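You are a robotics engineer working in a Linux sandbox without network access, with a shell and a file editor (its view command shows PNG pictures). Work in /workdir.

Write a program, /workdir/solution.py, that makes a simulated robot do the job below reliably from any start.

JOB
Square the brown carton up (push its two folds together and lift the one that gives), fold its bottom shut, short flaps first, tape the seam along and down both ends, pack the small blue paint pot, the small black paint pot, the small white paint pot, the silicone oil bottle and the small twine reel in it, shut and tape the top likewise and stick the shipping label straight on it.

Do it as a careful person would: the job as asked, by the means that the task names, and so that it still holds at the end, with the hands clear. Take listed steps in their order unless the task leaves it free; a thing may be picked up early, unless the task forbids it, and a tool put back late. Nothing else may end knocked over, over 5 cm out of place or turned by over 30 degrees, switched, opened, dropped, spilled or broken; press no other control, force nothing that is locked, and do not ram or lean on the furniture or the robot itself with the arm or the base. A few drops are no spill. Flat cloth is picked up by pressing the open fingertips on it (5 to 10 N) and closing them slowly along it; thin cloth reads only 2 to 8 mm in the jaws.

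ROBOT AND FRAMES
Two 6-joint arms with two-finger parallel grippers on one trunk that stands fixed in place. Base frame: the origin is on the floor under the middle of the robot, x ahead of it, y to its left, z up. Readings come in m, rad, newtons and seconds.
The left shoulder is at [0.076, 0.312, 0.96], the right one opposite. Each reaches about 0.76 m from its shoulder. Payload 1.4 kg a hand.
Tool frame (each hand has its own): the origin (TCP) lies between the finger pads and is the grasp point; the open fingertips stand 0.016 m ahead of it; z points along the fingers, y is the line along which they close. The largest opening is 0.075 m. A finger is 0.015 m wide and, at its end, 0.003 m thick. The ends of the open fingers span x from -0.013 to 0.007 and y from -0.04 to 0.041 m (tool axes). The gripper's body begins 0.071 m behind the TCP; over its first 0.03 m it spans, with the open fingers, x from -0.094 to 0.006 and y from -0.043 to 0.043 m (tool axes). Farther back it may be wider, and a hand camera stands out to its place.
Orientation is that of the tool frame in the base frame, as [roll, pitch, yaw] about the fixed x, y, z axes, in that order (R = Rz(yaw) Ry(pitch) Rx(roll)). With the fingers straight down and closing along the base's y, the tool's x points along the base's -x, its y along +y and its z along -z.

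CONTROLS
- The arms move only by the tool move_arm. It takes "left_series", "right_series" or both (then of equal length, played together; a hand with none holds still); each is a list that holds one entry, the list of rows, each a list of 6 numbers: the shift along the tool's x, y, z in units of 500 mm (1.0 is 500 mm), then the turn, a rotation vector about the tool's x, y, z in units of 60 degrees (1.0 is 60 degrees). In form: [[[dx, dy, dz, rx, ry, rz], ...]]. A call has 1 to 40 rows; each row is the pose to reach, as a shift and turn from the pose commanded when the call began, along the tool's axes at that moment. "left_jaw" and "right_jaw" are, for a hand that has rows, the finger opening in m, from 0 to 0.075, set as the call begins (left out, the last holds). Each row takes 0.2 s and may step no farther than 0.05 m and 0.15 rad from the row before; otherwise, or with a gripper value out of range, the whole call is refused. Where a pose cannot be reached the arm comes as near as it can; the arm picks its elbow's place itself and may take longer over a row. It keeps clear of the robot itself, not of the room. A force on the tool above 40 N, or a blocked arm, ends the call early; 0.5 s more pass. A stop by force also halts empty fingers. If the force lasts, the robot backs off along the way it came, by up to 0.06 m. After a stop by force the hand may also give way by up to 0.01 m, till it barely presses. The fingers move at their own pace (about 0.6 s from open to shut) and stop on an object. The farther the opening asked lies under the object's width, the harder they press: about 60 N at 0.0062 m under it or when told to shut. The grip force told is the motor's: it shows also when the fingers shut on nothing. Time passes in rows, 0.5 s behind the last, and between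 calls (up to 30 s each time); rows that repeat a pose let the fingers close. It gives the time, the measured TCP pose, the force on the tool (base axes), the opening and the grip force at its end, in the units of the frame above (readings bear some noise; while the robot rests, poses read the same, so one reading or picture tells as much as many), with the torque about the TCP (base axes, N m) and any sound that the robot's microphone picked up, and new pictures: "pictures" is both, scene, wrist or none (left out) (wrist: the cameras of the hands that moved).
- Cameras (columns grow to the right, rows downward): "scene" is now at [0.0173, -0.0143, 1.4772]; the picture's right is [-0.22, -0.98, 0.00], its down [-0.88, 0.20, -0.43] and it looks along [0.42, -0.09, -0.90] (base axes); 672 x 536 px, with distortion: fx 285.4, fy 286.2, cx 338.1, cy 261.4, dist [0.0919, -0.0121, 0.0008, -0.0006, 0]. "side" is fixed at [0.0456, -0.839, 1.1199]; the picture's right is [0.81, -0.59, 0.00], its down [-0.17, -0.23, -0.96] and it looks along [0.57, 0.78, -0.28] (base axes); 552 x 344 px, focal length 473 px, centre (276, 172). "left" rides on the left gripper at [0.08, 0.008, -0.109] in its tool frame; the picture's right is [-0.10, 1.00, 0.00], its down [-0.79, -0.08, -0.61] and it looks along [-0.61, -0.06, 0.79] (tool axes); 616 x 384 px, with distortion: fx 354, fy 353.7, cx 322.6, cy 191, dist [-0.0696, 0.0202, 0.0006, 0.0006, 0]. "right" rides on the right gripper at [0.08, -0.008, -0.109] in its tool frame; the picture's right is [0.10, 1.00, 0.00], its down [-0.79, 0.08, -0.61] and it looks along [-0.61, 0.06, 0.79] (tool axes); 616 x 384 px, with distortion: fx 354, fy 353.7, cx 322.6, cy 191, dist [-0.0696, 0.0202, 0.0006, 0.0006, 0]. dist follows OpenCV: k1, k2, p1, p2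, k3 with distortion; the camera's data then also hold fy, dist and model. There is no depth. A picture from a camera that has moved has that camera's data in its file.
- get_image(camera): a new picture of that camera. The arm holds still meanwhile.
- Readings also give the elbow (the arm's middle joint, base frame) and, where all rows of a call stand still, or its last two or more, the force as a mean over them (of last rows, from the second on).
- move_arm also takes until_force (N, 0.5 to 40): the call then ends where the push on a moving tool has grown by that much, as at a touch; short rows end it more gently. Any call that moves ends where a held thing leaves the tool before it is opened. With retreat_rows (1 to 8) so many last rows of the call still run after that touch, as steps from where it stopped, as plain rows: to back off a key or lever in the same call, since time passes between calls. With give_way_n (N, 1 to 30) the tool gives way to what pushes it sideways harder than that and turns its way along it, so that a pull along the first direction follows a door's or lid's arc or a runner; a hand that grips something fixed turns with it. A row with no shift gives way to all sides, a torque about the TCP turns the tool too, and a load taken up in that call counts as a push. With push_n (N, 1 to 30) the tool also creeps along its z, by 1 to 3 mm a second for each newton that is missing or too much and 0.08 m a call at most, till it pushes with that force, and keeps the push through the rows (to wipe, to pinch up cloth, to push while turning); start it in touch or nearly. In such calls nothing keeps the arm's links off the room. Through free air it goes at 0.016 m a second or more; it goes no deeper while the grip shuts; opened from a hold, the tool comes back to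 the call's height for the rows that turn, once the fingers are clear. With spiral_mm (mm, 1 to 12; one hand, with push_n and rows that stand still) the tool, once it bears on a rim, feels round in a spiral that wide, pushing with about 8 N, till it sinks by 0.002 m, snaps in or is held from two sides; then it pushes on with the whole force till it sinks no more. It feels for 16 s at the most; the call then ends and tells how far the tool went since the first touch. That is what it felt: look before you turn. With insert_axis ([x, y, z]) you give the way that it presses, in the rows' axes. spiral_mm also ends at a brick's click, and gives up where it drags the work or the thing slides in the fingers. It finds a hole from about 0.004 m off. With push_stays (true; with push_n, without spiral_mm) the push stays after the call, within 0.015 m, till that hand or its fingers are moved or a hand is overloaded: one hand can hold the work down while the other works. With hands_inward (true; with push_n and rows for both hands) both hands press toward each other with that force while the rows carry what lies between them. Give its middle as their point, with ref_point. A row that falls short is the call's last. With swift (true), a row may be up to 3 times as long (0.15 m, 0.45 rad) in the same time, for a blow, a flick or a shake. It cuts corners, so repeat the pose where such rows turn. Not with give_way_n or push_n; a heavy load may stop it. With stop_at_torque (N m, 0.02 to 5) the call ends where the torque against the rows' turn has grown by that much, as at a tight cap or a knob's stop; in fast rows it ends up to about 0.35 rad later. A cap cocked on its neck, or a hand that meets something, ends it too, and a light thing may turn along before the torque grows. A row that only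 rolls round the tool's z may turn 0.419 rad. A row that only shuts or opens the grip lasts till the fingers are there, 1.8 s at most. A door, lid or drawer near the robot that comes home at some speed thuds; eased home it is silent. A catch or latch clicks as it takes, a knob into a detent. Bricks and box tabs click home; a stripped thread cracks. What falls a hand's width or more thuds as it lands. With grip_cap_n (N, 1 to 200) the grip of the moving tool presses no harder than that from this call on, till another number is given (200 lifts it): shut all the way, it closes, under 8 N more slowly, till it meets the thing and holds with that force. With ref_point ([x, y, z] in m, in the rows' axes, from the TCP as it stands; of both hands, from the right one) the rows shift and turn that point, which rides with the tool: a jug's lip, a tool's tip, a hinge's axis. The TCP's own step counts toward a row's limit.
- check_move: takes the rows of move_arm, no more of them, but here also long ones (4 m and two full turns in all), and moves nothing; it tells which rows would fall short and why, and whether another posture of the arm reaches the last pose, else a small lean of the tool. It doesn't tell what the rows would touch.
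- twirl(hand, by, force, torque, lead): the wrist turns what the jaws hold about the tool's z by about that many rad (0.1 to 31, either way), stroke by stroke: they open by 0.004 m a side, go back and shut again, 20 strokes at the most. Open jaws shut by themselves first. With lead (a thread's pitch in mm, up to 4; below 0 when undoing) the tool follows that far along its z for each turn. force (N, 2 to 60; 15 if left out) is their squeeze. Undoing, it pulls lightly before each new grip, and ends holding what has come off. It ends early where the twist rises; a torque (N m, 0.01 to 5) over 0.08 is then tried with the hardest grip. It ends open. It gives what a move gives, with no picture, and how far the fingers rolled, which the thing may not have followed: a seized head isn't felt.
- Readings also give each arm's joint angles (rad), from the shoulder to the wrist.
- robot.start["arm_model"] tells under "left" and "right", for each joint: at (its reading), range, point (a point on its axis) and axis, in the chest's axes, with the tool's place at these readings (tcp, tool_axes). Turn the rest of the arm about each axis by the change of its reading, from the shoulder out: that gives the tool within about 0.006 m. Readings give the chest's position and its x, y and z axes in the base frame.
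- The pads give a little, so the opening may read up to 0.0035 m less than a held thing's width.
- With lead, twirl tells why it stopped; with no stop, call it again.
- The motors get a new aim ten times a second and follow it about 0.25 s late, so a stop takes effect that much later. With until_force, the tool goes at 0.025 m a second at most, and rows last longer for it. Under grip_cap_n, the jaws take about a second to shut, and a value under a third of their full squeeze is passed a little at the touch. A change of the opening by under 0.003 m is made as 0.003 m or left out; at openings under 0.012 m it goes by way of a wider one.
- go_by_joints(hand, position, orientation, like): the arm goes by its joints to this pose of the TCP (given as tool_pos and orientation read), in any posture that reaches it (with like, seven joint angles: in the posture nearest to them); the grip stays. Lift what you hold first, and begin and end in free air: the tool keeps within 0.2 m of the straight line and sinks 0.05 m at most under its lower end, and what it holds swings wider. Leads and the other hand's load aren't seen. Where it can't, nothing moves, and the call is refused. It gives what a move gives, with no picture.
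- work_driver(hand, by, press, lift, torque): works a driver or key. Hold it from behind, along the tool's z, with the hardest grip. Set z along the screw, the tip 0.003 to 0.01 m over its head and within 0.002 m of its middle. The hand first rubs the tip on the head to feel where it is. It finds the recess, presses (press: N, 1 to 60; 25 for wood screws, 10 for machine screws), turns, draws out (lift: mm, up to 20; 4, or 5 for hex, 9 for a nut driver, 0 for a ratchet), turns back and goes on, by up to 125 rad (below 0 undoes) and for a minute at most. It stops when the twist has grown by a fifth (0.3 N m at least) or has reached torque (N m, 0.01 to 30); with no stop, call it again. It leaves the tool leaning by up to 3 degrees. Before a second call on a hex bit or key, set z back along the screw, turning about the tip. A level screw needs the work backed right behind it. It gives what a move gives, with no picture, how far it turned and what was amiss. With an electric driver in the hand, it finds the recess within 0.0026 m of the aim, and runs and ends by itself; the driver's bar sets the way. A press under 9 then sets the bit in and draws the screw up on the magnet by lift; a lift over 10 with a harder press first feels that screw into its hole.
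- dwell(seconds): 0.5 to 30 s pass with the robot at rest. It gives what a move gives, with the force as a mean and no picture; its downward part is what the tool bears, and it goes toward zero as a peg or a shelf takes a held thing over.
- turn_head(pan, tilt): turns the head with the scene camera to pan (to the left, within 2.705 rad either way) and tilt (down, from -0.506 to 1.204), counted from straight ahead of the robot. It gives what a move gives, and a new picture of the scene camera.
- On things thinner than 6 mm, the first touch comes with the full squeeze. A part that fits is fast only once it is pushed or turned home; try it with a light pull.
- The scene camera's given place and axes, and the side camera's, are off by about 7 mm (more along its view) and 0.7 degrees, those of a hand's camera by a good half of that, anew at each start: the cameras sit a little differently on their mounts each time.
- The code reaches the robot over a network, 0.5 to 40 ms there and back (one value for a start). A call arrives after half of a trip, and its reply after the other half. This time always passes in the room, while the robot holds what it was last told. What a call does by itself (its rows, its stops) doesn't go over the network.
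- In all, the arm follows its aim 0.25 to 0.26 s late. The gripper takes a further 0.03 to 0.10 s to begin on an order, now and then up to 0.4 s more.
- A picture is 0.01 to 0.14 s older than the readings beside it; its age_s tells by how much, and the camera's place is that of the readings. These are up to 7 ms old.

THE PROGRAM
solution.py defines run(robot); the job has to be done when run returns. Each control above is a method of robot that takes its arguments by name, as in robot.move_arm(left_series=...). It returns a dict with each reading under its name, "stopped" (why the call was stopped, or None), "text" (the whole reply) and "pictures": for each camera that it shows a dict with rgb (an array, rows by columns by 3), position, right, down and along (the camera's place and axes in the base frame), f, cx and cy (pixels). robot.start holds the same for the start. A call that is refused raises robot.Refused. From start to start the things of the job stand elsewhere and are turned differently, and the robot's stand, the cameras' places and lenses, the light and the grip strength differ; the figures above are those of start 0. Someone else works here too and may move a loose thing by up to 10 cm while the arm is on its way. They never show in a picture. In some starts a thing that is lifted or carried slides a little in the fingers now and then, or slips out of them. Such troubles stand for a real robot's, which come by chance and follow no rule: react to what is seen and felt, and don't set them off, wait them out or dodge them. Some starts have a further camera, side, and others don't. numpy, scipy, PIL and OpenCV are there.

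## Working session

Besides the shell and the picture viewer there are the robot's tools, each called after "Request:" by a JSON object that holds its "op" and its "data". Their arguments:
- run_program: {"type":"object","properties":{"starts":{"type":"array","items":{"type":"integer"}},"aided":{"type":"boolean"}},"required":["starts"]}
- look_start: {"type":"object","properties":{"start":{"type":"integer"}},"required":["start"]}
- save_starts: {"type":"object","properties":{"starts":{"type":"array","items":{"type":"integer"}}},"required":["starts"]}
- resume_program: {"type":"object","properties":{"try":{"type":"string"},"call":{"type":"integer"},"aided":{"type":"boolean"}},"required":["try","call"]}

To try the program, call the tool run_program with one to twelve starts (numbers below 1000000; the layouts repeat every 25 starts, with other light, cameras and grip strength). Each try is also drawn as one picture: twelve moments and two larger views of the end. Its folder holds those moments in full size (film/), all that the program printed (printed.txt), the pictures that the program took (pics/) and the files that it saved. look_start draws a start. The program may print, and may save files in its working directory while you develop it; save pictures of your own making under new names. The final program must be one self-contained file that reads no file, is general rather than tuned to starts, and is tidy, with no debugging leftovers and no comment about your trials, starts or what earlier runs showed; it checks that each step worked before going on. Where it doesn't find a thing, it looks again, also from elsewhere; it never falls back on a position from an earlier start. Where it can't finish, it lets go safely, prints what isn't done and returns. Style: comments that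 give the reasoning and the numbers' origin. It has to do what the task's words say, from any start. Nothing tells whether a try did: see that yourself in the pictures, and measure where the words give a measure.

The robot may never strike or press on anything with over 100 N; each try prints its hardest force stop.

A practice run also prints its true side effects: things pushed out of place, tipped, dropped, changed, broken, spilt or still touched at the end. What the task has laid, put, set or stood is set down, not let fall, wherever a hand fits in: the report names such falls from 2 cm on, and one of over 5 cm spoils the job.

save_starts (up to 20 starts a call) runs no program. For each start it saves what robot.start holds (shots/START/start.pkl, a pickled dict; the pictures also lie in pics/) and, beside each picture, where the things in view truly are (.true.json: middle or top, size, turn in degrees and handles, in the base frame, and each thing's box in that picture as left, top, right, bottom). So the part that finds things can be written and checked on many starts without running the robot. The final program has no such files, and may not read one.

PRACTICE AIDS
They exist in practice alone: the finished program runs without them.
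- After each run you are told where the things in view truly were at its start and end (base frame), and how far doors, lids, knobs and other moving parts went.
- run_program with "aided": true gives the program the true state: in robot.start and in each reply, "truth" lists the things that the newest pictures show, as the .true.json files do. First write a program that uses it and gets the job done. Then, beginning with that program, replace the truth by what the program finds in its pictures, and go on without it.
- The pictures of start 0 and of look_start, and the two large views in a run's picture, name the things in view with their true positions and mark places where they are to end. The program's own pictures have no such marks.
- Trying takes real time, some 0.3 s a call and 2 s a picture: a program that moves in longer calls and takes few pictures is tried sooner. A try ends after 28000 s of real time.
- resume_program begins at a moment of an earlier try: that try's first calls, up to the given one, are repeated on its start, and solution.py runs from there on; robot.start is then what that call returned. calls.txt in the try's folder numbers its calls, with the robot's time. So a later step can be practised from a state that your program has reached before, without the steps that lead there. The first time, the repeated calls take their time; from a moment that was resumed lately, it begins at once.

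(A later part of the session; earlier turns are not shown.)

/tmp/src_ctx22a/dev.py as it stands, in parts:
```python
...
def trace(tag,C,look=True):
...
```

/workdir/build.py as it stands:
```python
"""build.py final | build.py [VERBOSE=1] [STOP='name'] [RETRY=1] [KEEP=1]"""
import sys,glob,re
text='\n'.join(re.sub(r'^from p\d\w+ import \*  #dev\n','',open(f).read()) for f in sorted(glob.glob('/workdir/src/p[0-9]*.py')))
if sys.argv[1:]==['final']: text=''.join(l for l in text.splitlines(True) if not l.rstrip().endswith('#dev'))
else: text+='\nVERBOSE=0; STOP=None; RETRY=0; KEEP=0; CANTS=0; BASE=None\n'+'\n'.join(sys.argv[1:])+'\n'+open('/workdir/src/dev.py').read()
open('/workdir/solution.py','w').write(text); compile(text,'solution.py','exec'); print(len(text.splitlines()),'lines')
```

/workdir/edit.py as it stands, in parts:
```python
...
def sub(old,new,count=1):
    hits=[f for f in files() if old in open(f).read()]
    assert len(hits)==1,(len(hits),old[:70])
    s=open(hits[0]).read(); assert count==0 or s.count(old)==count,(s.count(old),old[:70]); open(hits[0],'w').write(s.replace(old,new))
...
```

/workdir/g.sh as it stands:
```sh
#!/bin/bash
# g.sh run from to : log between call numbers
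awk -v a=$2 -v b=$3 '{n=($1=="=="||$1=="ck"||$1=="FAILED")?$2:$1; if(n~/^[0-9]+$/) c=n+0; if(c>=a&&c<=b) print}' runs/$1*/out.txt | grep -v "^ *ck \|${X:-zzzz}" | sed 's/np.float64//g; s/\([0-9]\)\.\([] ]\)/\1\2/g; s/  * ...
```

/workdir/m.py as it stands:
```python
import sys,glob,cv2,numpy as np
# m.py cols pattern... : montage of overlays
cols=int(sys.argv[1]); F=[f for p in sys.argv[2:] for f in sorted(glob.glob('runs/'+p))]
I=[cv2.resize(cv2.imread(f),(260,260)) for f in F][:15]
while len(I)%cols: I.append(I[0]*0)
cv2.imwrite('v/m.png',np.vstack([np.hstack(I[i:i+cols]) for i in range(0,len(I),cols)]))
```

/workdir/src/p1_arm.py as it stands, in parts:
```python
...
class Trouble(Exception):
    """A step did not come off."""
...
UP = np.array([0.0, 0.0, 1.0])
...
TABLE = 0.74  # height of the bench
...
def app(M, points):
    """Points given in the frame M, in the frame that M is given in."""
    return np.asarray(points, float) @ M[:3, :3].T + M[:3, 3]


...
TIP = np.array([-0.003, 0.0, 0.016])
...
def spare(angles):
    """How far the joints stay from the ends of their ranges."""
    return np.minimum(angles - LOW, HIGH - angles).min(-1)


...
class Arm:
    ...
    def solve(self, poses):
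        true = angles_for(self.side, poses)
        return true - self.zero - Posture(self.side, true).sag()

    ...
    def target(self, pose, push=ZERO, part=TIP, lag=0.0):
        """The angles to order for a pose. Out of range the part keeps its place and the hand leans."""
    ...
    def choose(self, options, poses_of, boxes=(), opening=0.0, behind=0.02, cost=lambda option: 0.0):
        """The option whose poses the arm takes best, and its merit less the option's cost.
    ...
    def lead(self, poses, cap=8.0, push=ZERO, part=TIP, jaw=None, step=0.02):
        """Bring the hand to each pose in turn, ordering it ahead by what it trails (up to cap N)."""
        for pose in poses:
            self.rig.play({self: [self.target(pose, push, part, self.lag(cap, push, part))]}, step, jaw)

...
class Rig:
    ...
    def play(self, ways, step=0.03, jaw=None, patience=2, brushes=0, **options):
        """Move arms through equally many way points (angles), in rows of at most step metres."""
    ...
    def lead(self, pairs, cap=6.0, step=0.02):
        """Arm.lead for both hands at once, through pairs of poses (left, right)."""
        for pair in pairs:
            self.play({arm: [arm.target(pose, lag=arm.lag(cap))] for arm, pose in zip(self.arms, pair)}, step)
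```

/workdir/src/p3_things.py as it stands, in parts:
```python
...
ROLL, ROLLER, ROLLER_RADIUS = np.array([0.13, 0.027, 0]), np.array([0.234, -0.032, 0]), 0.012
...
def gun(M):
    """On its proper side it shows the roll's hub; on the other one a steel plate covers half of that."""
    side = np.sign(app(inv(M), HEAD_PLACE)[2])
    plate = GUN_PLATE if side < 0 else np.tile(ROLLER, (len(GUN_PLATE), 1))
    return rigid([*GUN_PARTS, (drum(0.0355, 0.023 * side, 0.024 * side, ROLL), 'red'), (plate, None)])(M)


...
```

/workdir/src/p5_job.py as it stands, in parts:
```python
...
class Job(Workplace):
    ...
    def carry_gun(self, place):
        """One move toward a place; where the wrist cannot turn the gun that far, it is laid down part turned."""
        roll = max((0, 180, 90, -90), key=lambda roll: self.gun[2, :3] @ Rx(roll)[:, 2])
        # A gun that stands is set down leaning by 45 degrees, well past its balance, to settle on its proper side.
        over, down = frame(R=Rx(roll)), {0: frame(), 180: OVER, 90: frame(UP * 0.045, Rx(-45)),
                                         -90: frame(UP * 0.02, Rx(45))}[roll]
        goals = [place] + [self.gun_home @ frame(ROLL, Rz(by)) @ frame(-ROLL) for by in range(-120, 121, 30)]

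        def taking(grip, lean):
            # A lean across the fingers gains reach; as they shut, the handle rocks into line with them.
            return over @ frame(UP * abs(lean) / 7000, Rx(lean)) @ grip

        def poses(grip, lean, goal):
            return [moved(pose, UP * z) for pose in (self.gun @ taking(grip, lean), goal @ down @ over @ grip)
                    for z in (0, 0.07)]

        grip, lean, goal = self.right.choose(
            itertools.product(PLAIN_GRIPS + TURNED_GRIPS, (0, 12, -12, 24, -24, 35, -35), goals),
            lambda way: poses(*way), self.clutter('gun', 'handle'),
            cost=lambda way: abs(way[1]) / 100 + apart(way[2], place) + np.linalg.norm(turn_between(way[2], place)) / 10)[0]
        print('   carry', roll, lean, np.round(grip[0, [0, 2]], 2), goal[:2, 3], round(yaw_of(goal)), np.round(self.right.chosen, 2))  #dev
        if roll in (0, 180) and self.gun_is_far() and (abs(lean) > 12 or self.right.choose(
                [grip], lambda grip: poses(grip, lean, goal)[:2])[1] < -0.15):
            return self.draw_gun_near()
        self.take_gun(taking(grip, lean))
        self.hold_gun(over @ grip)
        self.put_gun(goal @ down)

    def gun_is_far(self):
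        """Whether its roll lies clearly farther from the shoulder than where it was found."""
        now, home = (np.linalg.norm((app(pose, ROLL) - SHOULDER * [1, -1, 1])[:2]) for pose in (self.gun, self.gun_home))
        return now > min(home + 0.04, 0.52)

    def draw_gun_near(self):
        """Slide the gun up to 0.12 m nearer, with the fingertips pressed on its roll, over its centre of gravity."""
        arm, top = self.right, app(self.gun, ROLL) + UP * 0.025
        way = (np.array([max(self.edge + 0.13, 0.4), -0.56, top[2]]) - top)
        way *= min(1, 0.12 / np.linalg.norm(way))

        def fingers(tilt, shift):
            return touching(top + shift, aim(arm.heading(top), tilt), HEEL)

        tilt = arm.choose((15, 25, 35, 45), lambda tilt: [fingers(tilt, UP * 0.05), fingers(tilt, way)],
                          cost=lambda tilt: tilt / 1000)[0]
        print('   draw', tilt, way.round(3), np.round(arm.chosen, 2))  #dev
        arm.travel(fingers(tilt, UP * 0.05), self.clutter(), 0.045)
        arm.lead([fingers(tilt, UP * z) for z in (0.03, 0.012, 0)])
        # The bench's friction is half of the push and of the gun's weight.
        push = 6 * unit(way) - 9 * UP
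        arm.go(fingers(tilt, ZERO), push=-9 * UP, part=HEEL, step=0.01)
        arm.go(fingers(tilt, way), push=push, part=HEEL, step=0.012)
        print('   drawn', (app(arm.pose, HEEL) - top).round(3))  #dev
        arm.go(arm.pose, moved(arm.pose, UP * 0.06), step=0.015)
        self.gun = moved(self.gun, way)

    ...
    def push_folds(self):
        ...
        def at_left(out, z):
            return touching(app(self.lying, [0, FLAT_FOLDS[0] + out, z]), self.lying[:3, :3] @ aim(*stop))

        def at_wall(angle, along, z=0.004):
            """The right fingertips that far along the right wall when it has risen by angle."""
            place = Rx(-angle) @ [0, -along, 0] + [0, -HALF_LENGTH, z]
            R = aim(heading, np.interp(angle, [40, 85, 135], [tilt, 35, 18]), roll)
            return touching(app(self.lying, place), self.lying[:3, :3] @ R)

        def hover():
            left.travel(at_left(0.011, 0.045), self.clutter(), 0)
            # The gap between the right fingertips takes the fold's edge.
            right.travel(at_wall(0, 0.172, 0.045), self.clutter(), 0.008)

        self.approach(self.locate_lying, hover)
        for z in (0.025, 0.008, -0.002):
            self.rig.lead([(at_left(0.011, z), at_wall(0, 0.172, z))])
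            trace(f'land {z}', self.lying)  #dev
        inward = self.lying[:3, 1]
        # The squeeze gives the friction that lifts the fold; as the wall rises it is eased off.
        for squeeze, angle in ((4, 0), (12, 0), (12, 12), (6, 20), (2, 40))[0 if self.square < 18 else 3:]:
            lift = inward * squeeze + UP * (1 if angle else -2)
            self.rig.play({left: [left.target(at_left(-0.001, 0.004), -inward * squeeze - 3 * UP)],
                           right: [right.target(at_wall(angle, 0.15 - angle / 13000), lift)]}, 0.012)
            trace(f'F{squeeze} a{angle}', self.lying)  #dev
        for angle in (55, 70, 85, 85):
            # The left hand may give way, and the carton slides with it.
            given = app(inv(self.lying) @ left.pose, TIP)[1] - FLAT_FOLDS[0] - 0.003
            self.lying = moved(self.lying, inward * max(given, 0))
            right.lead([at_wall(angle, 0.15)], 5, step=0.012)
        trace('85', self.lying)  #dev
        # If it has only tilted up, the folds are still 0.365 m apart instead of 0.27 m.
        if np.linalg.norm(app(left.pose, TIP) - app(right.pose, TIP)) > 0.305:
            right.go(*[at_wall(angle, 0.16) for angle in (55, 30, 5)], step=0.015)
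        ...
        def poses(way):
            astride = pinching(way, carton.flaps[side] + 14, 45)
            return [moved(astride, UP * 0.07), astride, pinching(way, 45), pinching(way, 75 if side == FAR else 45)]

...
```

```bash
cd /workdir; W=160 ./g.sh 139_start128 57 200 | grep -v " C \[\|UNSURE" | head -60
```

```text
== 57 t117 (0s) square the carton up
 leans (-70, 42, 90) -0.15 [0.591 0.003] 26 45 90 [0.53 0.033]
 93 land 0.025 l [-0 120 22] o0 F[-0 -0 1] r [-1 -272 20] o9 F[-1 3 -0]
 94 land 0.008 l [-4 117 5] o0 F[-0 0 0] r [2 -279 13] o9 F[-1 -0 1]
 STOP 95 ['left', 'right'] stopped in row 1 (left hand): the force on the tool passed its limit at 40 N (the readings
Could not square the carton up: a move ended early: stopped in row 1 (left hand): the force on the tool passed its limit at 40 N (the readings are from after th
FAILED 95 ['square_up:1884', 'push_folds:1845', 'lead:573', 'play:521']
 upright 0.7 1.45
 leans (-70, 42, 90) -0.15 [0.588 0.003] 26 45 90 [0.538 0.032]
 108 land 0.025 l [-1 117 24] o0 F[0 0 -0] r [-3 -272 19] o9 F[-2 3 1]
 109 land 0.008 l [-1 118 5] o0 F[-0 -0 1] r [1 -279 12] o9 F[1 -2 0]
 110 land -0.002 l [0 118 -1] o0 F[-0 0 1] r [2 -278 5] o9 F[-3 2 3]
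 111 F4 a0 l [-5 107 -1] o0 F[-2 4 2] r [1 -271 5] o9 F[1 -5 3]
 112 F12 a0 l [-5 112 -4] o0 F[-5 12 3] r [2 -274 5] o9 F[4 -14 3]
 113 F12 a12 l [-4 112 -4] o0 F[-5 13 3] r [1 -269 37] o8 F[4 -14 1]
 114 F6 a20 l [-4 109 -3] o0 F[-4 8 5] r [-1 -261 54] o9 F[3 -10 0]
 115 F2 a40 l [-4 107 -1] o0 F[0 2 3] r [4 -233 99] o9 F[2 -4 -0]
 119 85 l [-4 107 -1] o0 F[-1 1 4] r [-0 -116 154] o9 F[1 -2 4]
 120 top l [-4 107 -1] o0 F[-0 2 3] r [-0 -111 154] o9 F[1 -3 8]
 122 free r [0 -105 154] o9 F[2 -1 8]
 123 over r [-16 -22 113] o8 F[-3 -8 16]
 124 back r [-15 -75 148] o9 F[-0 -1 1]
 125 off r [-2 -112 226] o9 F[-0 0 -1]
 127 SURE carton [0.421 -0.262] 10 [78] 0.58 0.82 2.1 e [8 6] 0 
== 127 t254 (82s) stand it up
```

```bash
cd /workdir && cat > /tmp/e.py <<'E'
from edit import *
sub('''        for z in (0.025, 0.008, -0.002):
            self.rig.lead([(at_left(0.011, z), at_wall(0, 0.172, z))])
            trace(f'land {z}', self.lying)  #dev
''','''        self.rig.lead([(at_left(0.011, z), at_wall(0, 0.172, z)) for z in (0.025, 0.008, -0.002)])
        trace('landed', self.lying)  #dev
''')
sub('''            self.rig.play({left: [left.target(at_left(-0.001, 0.004), -inward * squeeze - 3 * UP)],
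                           right: [right.target(at_wall(angle, 0.15 - angle / 13000), lift)]}, 0.012)
            trace(f'F{squeeze} a{angle}', self.lying)  #dev
''','''            # Till the left fingertips bear on the fold, their push lifts them; so they aim under the bench's top.
            stopping = at_left(-0.001, -0.005 if squeeze == 4 else 0.002)
            self.rig.play({left: [left.target(stopping, -inward * squeeze - 3 * UP)],
                           right: [right.target(at_wall(angle, 0.15 - angle / 13000), lift)]}, 0.012)
            trace(f'F{squeeze} a{angle}', self.lying)  #dev
            if app(left.pose, TIP)[2] > TABLE + 0.025:
                raise Trouble('the left fingertips have missed the fold')
''')
E
PYTHONPATH=. python /tmp/e.py; python build.py VERBOSE=1 RETRY=1 "STOP=('stand it up','turn the carton round for the rest of the bottom seam')" "BASE='138_start134/ck0319.pkl'"
```

```text
2823 lines
```

Request:
{"op": "resume_program", "data": {"try": "138_start134", "call": 372, "aided": true}}

```text
start 134: the program ran to its end; ended at 1043 s after 197 calls; force stops 0; side effects: none; picture: runs/140_start134/film.png
truly, at the start (base frame, m): small blue paint pot middle [0.492, 0.117, 0.776], turned -97.0 degrees; brown carton inside top [0.446, -0.242, 0.821], turned -97.0 degrees; small black paint pot middle [0.493, 0.039, 0.776], turned -89.0 degrees; small white paint pot middle [0.495, -0.039, 0.776], turned -81.0 degrees; silicone oil bottle middle [0.412, 0.083, 0.783], turned -89.0 degrees; small twine reel middle [0.414, -0.007, 0.772], turned 91.0 degrees; shipping label middle [0.604, -0.026, 0.815], turned -94.0 degrees; brown carton left bottom flap middle [0.408, -0.209, 0.748], turned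 to 0.0 degrees (shut 90.0, open 0.0); brown carton front bottom flap middle [0.401, -0.236, 0.742], turned to 0.0 degrees (shut 90.0, open 0.0); brown carton back bottom flap middle [0.381, -0.389, 0.751], turned to 0.0 degrees (shut 90.0, open 0.0); brown carton left wall middle [0.494, -0.22, 0.748], turned to 2.0 degrees (shut 90.0, open 0.0); brown carton right bottom flap middle [0.381, -0.417, 0.744], turned to -0.0 degrees (shut 90.0, open 0.0); brown carton back wall middle [0.47, -0.401, 0.751], turned to 178.0 degrees (shut 90.0, open 0.0); brown carton right wall middle [0.467, -0.429, 0.744], turned to 2.0 degrees (shut 90.0, open 0.0); brown carton left top flap middle [0.579, -0.231, 0.748], turned to 0.0 degrees (shut 90.0, open 0.0); brown carton front top flap middle [0.58, -0.259, 0.742], turned to 0.0 degrees (shut 90.0, open 0.0)
truly, at the end (base frame, m): brown carton middle [0.385, -0.233, 0.869], turned -86.0 degrees; small blue paint pot middle [0.492, 0.117, 0.776], turned -97.0 degrees; brown carton inside top [0.464, -0.227, 0.914], turned -86.0 degrees; small black paint pot middle [0.493, 0.039, 0.776], turned -89.0 degrees; small white paint pot middle [0.495, -0.039, 0.776], turned -81.0 degrees; silicone oil bottle middle [0.412, 0.083, 0.783], turned -89.0 degrees; small twine reel middle [0.414, -0.007, 0.772], turned 91.0 degrees; shipping label middle [0.604, -0.026, 0.815], turned -94.0 degrees; red tape gun middle [0.314, -0.742, 0.769], turned 6.0 degrees
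truly, parts that move: brown carton left bottom flap turns from 90 (shut) to 0 (open) degrees: 0 at the start, 0 to 168.9 on the way, 96.2 at the end; brown carton front bottom flap turns from 90 (shut) to 0 (open) degrees: 0 at the start, -5 to 90.5 on the way, 90.3 at the end; brown carton back bottom flap turns from 90 (shut) to 0 (open) degrees: 0 at the start, -26.1 to 90.5 on the way, 90.5 at the end; brown carton left wall turns from 90 (shut) to 0 (open) degrees: 2 at the start, 2 to 135 on the way, 87.5 at the end; brown carton right bottom flap turns from 90 (shut) to 0 (open) degrees: -0 at the start, -0.1 to 170.8 on the way, 97.7 at the end; brown carton back wall turns from 90 (shut) to 0 (open) degrees: 178 at the start, 45 to 178 on the way, 92.5 at the end; brown carton right wall turns from 90 (shut) to 0 (open) degrees: 2 at the start, 2 to 135 on the way, 87.5 at the end; brown carton left top flap turns from 90 (shut) to 0 (open) degrees: 0 at the start, 0 to 1.3 on the way, 0.7 at the end
```

```bash
cd /workdir; X="lost\|^(" W=160 ./g.sh 140_start134 0 900 | head -60
```

```text
resumed /workdir/runs/138_start134/ck0319.pkl
== 321 t613 (1s) tape the first half of the bottom seam
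 324 see tape gun [0.615 -0.752] 70 0.84 0.80 1.8 e 
 324 see tape gun [0.615 -0.752] 70 0.84 0.80 1.8 e 
 carry 0 -35 [0.91 -0.41] [0.24 -0.77] 5 [-0.44 0.08]
 draw 45 [-0.115 0.033 0] [0.28 0.14]
 drawn [-0.113 0.034 0.002]
 334 see tape gun [0.613 -0.707] 100 0.86 0.80 1.4 e 
 334 see tape gun [0.613 -0.707] 100 0.86 0.80 1.4 e 
 carry 0 -35 [0.91 -0.41] [0.24 -0.77] 5 [-0.27 0.09]
 draw 35 [-0.118 0.019 0] [0.67 0.14]
 drawn [-0.115 0.019 0.004]
 343 see tape gun [0.494 -0.688] 100 0.98 0.85 1.1 e 
 carry 0 -24 [0.98 -0.21] [0.24 -0.77] 5 [0.06 0.11]
 344 see tape gun [0.494 -0.688] 100 0.98 0.85 1.1 e 
 346 UNSURE tape gun [0.493 -0.693] 94 0.44 0.56 2.9 e [11 -1 0] -4 
 347 see tape gun [0.495 -0.688] 100 0.97 0.77 1.4 e [13 4 0] 2 
 362 see tape gun [0.236 -0.766] 4 0.99 0.84 1.3 e [9 1 0] 0 
 363 UNSURE carton [0.423 -0.245] -8 [88 47 96 43 95] 0.07 0.50 5.9 e 
 363 C [0.461 -0.227] 3 [88 52 96 45 95] 0.96 0.93 0.6 e 
 bar lean (20, 55) [0.229 0.153]
 364 C [0.462 -0.227] 3 [88 55 96 50 95] 1.00 0.93 0.6 e 
 366 C [0.461 -0.227] 3 [89 55 96 50 95] 1.00 0.85 0.6 e [4 4] bb=53 fb=53 lb=96 rb=98 lw=88
 373 bar r [65 -54 190] o0 F[0 0 5]
 375 C [0.466 -0.227] 4 [88 78 96 78 95] 1.00 0.64 0.8 e [3 4] bb=75 fb=74 lb=96 rb=98 lw=88
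 383 held 39 l [-1 69 192] o44 F[1 1 10] r [56 -55 182] o0 F[0 -0 3]
 386 C [0.467 -0.227] 5 [88 90 90 90 90] 0.99 0.79 0.8 e [3 4] bb=90 fb=90 lb=96 rb=98 lw=88
 387 see tape gun [0.236 -0.765] 4 0.99 0.83 1.2 e 
 389 see tape gun [0.232 -0.765] 5 0.93 0.84 0.4 e [5 2 0] 1 
 droop [0 3 0] arm [-2 -4 1]
 401 held [2 0 2] [0 0.3 0.2] 0.77 roller moved [6 -0 2] ('e', array([8., 6., -3]), array([8., 4., -2]))
 droop [0 -4 0] arm [2 -2 2]
 401 held [-1 0 1] [0 0.8 0.5] 0.67 roller moved [-11 -3 -1] ('e', array([16., 7., -6]), array([6., 4., -5]))
 heard 433 snap
 heard 12 1
 heard 434 thud
 DEV 434 right 390mm 86deg [-0.76 0.39 -0.07 0.33 -0.31 0.61] 36 STOP
Could not tape the first half of the bottom seam: a move ended early: stopped in row 19 (right hand): the held thing left the tool; the commanded pose is now th
FAILED 434 ['tape_half:2241', 'put_gun:1500', 'travel:467', 'play:521']
 439 C [0.469 -0.227] 4 [89 90 90 88 90] 0.96 0.86 0.6 e 
 flaps [90 90 90 90] bb=90 fb=90 rb=98
 445 see tape gun [0.625 -0.656] 102 0.91 0.70 1.3 e 
 445 see tape gun [0.625 -0.656] 102 0.91 0.70 1.3 e 
 carry 90 -35 [-1 0] [0.418 -0.555] -22 [-0.6 0.12]
 446 see tape gun [0.624 -0.656] 101 0.91 0.70 1.3 e 
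 448 see tape gun [0.624 -0.656] 100 0.66 0.39 1.4 e [7 6 2] -1 
 STOP 452 ['right'] stopped in row 5 (right hand): the arm was blocked (hand on something outside); the comman
 DEV 452 right 127mm 21deg [0.02 0.09 0.06 0.21 0.03 0.02] 5 STOP
Could not tape the first half of the bottom seam: a move ended early: stopped in row 5 (right hand): the arm was blocked (hand on something outside); the comman
FAILED 452 ['tape_half:2213', 'move_gun:1785', 'carry_gun:1699', 'take_gun:1446', 'lead:450', 'play:521']
 457 C [0.469 -0.227] 5 [89 90 90 88 90] 0.97 0.86 0.6 e 
 flaps [90 90 90 90] bb=90 fb=90 rb=98
 462 see tape gun [0.626 -0.655] 102 0.92 0.70 1.3 e 
 carry 90 -35 [-1 0] [0.418 -0.555] -22 [-0.61 0.12]
 463 see tape gun [0.626 -0.655] 102 0.92 0.70 1.3 e 
 465 see tape gun [0.62 -0.652] 101 0.68 0.41 1.5 e [2 8 2] 0 
Could not tape the first half of the bottom seam: the fingers missed the gun's handle.
FAILED 473 ['tape_half:2213', 'move_gun:1785', 'carry_gun:1699', 'take_gun:1448']
 478 C [0.469 -0.227] 4 [89 90 90 89 90] 0.92 0.83 0.6 e 
 OPEN [90 90 50 90]
```

```bash
cd /workdir && X="lost\|^(" W=160 ./g.sh 140_start134 478 900 | head -60; grep -c . runs/140_start134/calls.txt; ls runs/140_start134/o04[4-9]* runs/140_start134/o05* | head -40 | xargs -n1 basename | tr '\n' ' '; python3 m.py 6 '140_start134/o0[345][0-9][0-9]*'
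```

```text
 478 C [0.469 -0.227] 4 [89 90 90 89 90] 0.92 0.83 0.6 e 
 OPEN [90 90 50 90]
 478 C [0.469 -0.227] 5 [89 90 90 49 90] 0.93 0.82 0.6 e 
 flaps [90 90 90 90] bb=90 fb=90 lb=96 rb=98
 484 see tape gun [0.654 -0.658] 92 0.90 0.82 1.5 e 
 484 see tape gun [0.654 -0.658] 92 0.90 0.82 1.5 e 
 carry 0 -35 [-1 0] [0.24 -0.77] 5 [-0.27 0.09]
 draw 35 [-0.119 -0.018 0] [0.34 0.15]
 drawn [-0.114 -0.02 0.003]
 493 see tape gun [0.535 -0.675] 91 0.99 0.85 1.3 e 
 carry 0 -24 [0.98 -0.21] [0.24 -0.77] 5 [0.06 0.11]
 494 see tape gun [0.535 -0.675] 91 0.99 0.85 1.3 e 
 496 UNSURE tape gun [0.536 -0.679] 90 0.45 0.48 2.2 e [11 1 0] 0 
 497 see tape gun [0.536 -0.675] 92 0.95 0.78 1.6 e [11 5 0] 2 
 512 see tape gun [0.232 -0.766] 6 0.99 0.84 1.2 e [9 3 0] 0 
 end 181 [-0.076 -0.107 0.084] [0.028 -0.107 0.172] [0.004 -0.107 0.148]
 covered 1.0
== 516 t1042 (438s) turn the carton round for the rest of the bottom seam
569
o0443_023.jpg o0443_024.jpg o0445_025.jpg o0445_026.jpg o0446_027.jpg o0448_028.jpg o0457_029.jpg o0461_030.jpg o0461_031.jpg o0462_032.jpg o0463_033.jpg o0465_034.jpg o0478_035.jpg o0478_036.jpg o0482_037.jpg o0482_038.jpg o0484_039.jpg o0484_040.jpg o0493_041.jpg o0494_042.jpg o0496_043.jpg o0497_044.jpg o0512_045.jpg o0515_046.jpg 
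```

View /workdir/v/m.png

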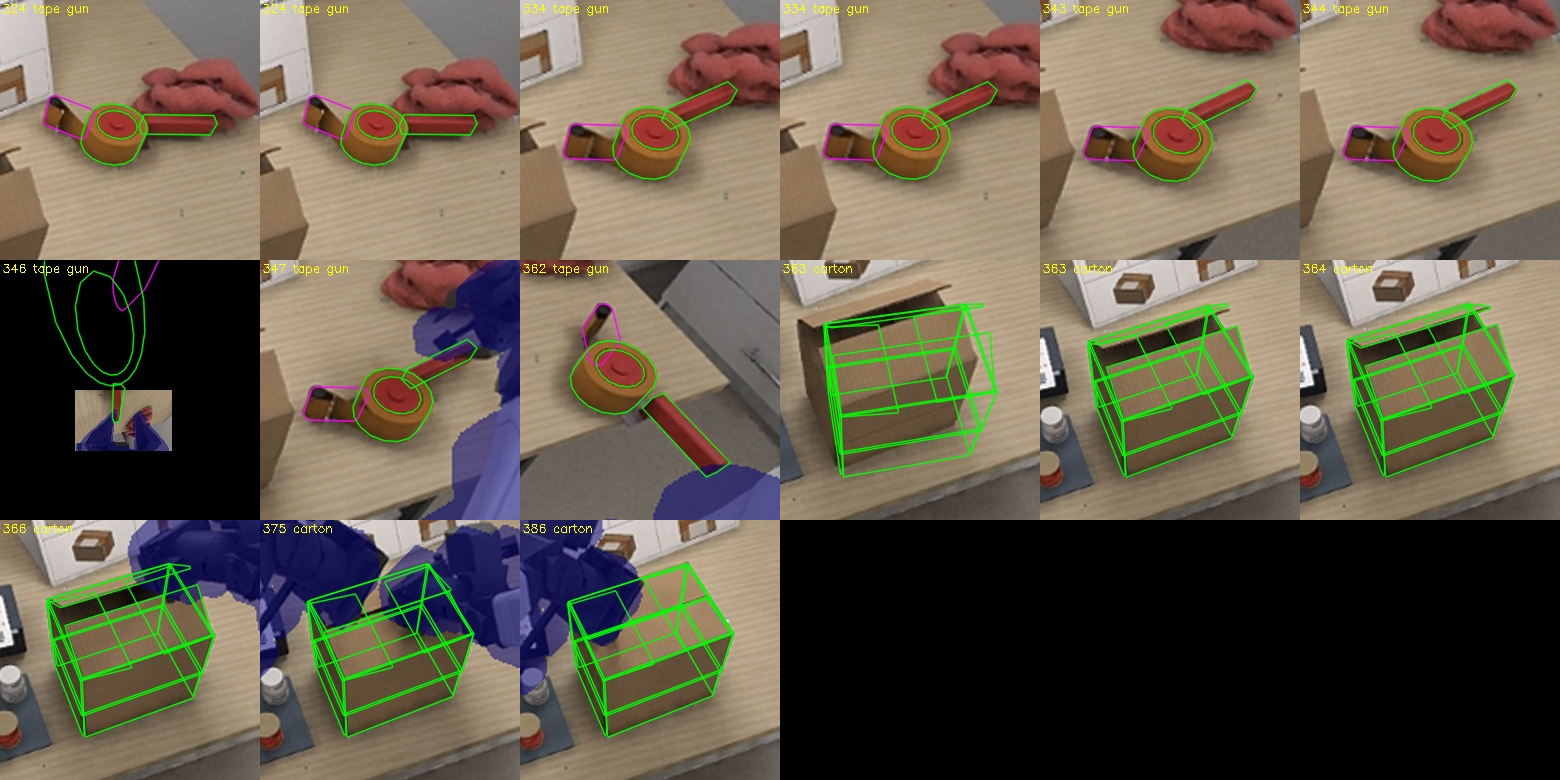

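```bash
cd /workdir && cat > /tmp/e.py <<'E'
from edit import *
sub('''        if roll in (0, 180) and self.gun_is_far() and (abs(lean) > 12 or self.right.choose(
                [grip], lambda grip: poses(grip, lean, goal)[:2])[1] < -0.15):
''','''        if self.gun_is_far() and (abs(lean) > 12 or spare(self.right.solve(poses(grip, lean, goal)[:2])).min() < 0.02):
''')
sub('''        arm, top = self.right, app(self.gun, ROLL) + UP * 0.025
        way = (np.array([max(self.edge + 0.13, 0.4), -0.56, top[2]]) - top)
''','''        arm, top = self.right, app(self.gun, ROLL) + UP * (0.025 if abs(self.gun[2, 2]) > 0.5 else 0.053)
        way = [max(self.edge + 0.13, 0.4), -0.56, top[2]] - top
''')
E
PYTHONPATH=. python /tmp/e.py; python build.py VERBOSE=1 RETRY=1; cp -r src /tmp/src_ctx23a
```

```text
2820 lines
```

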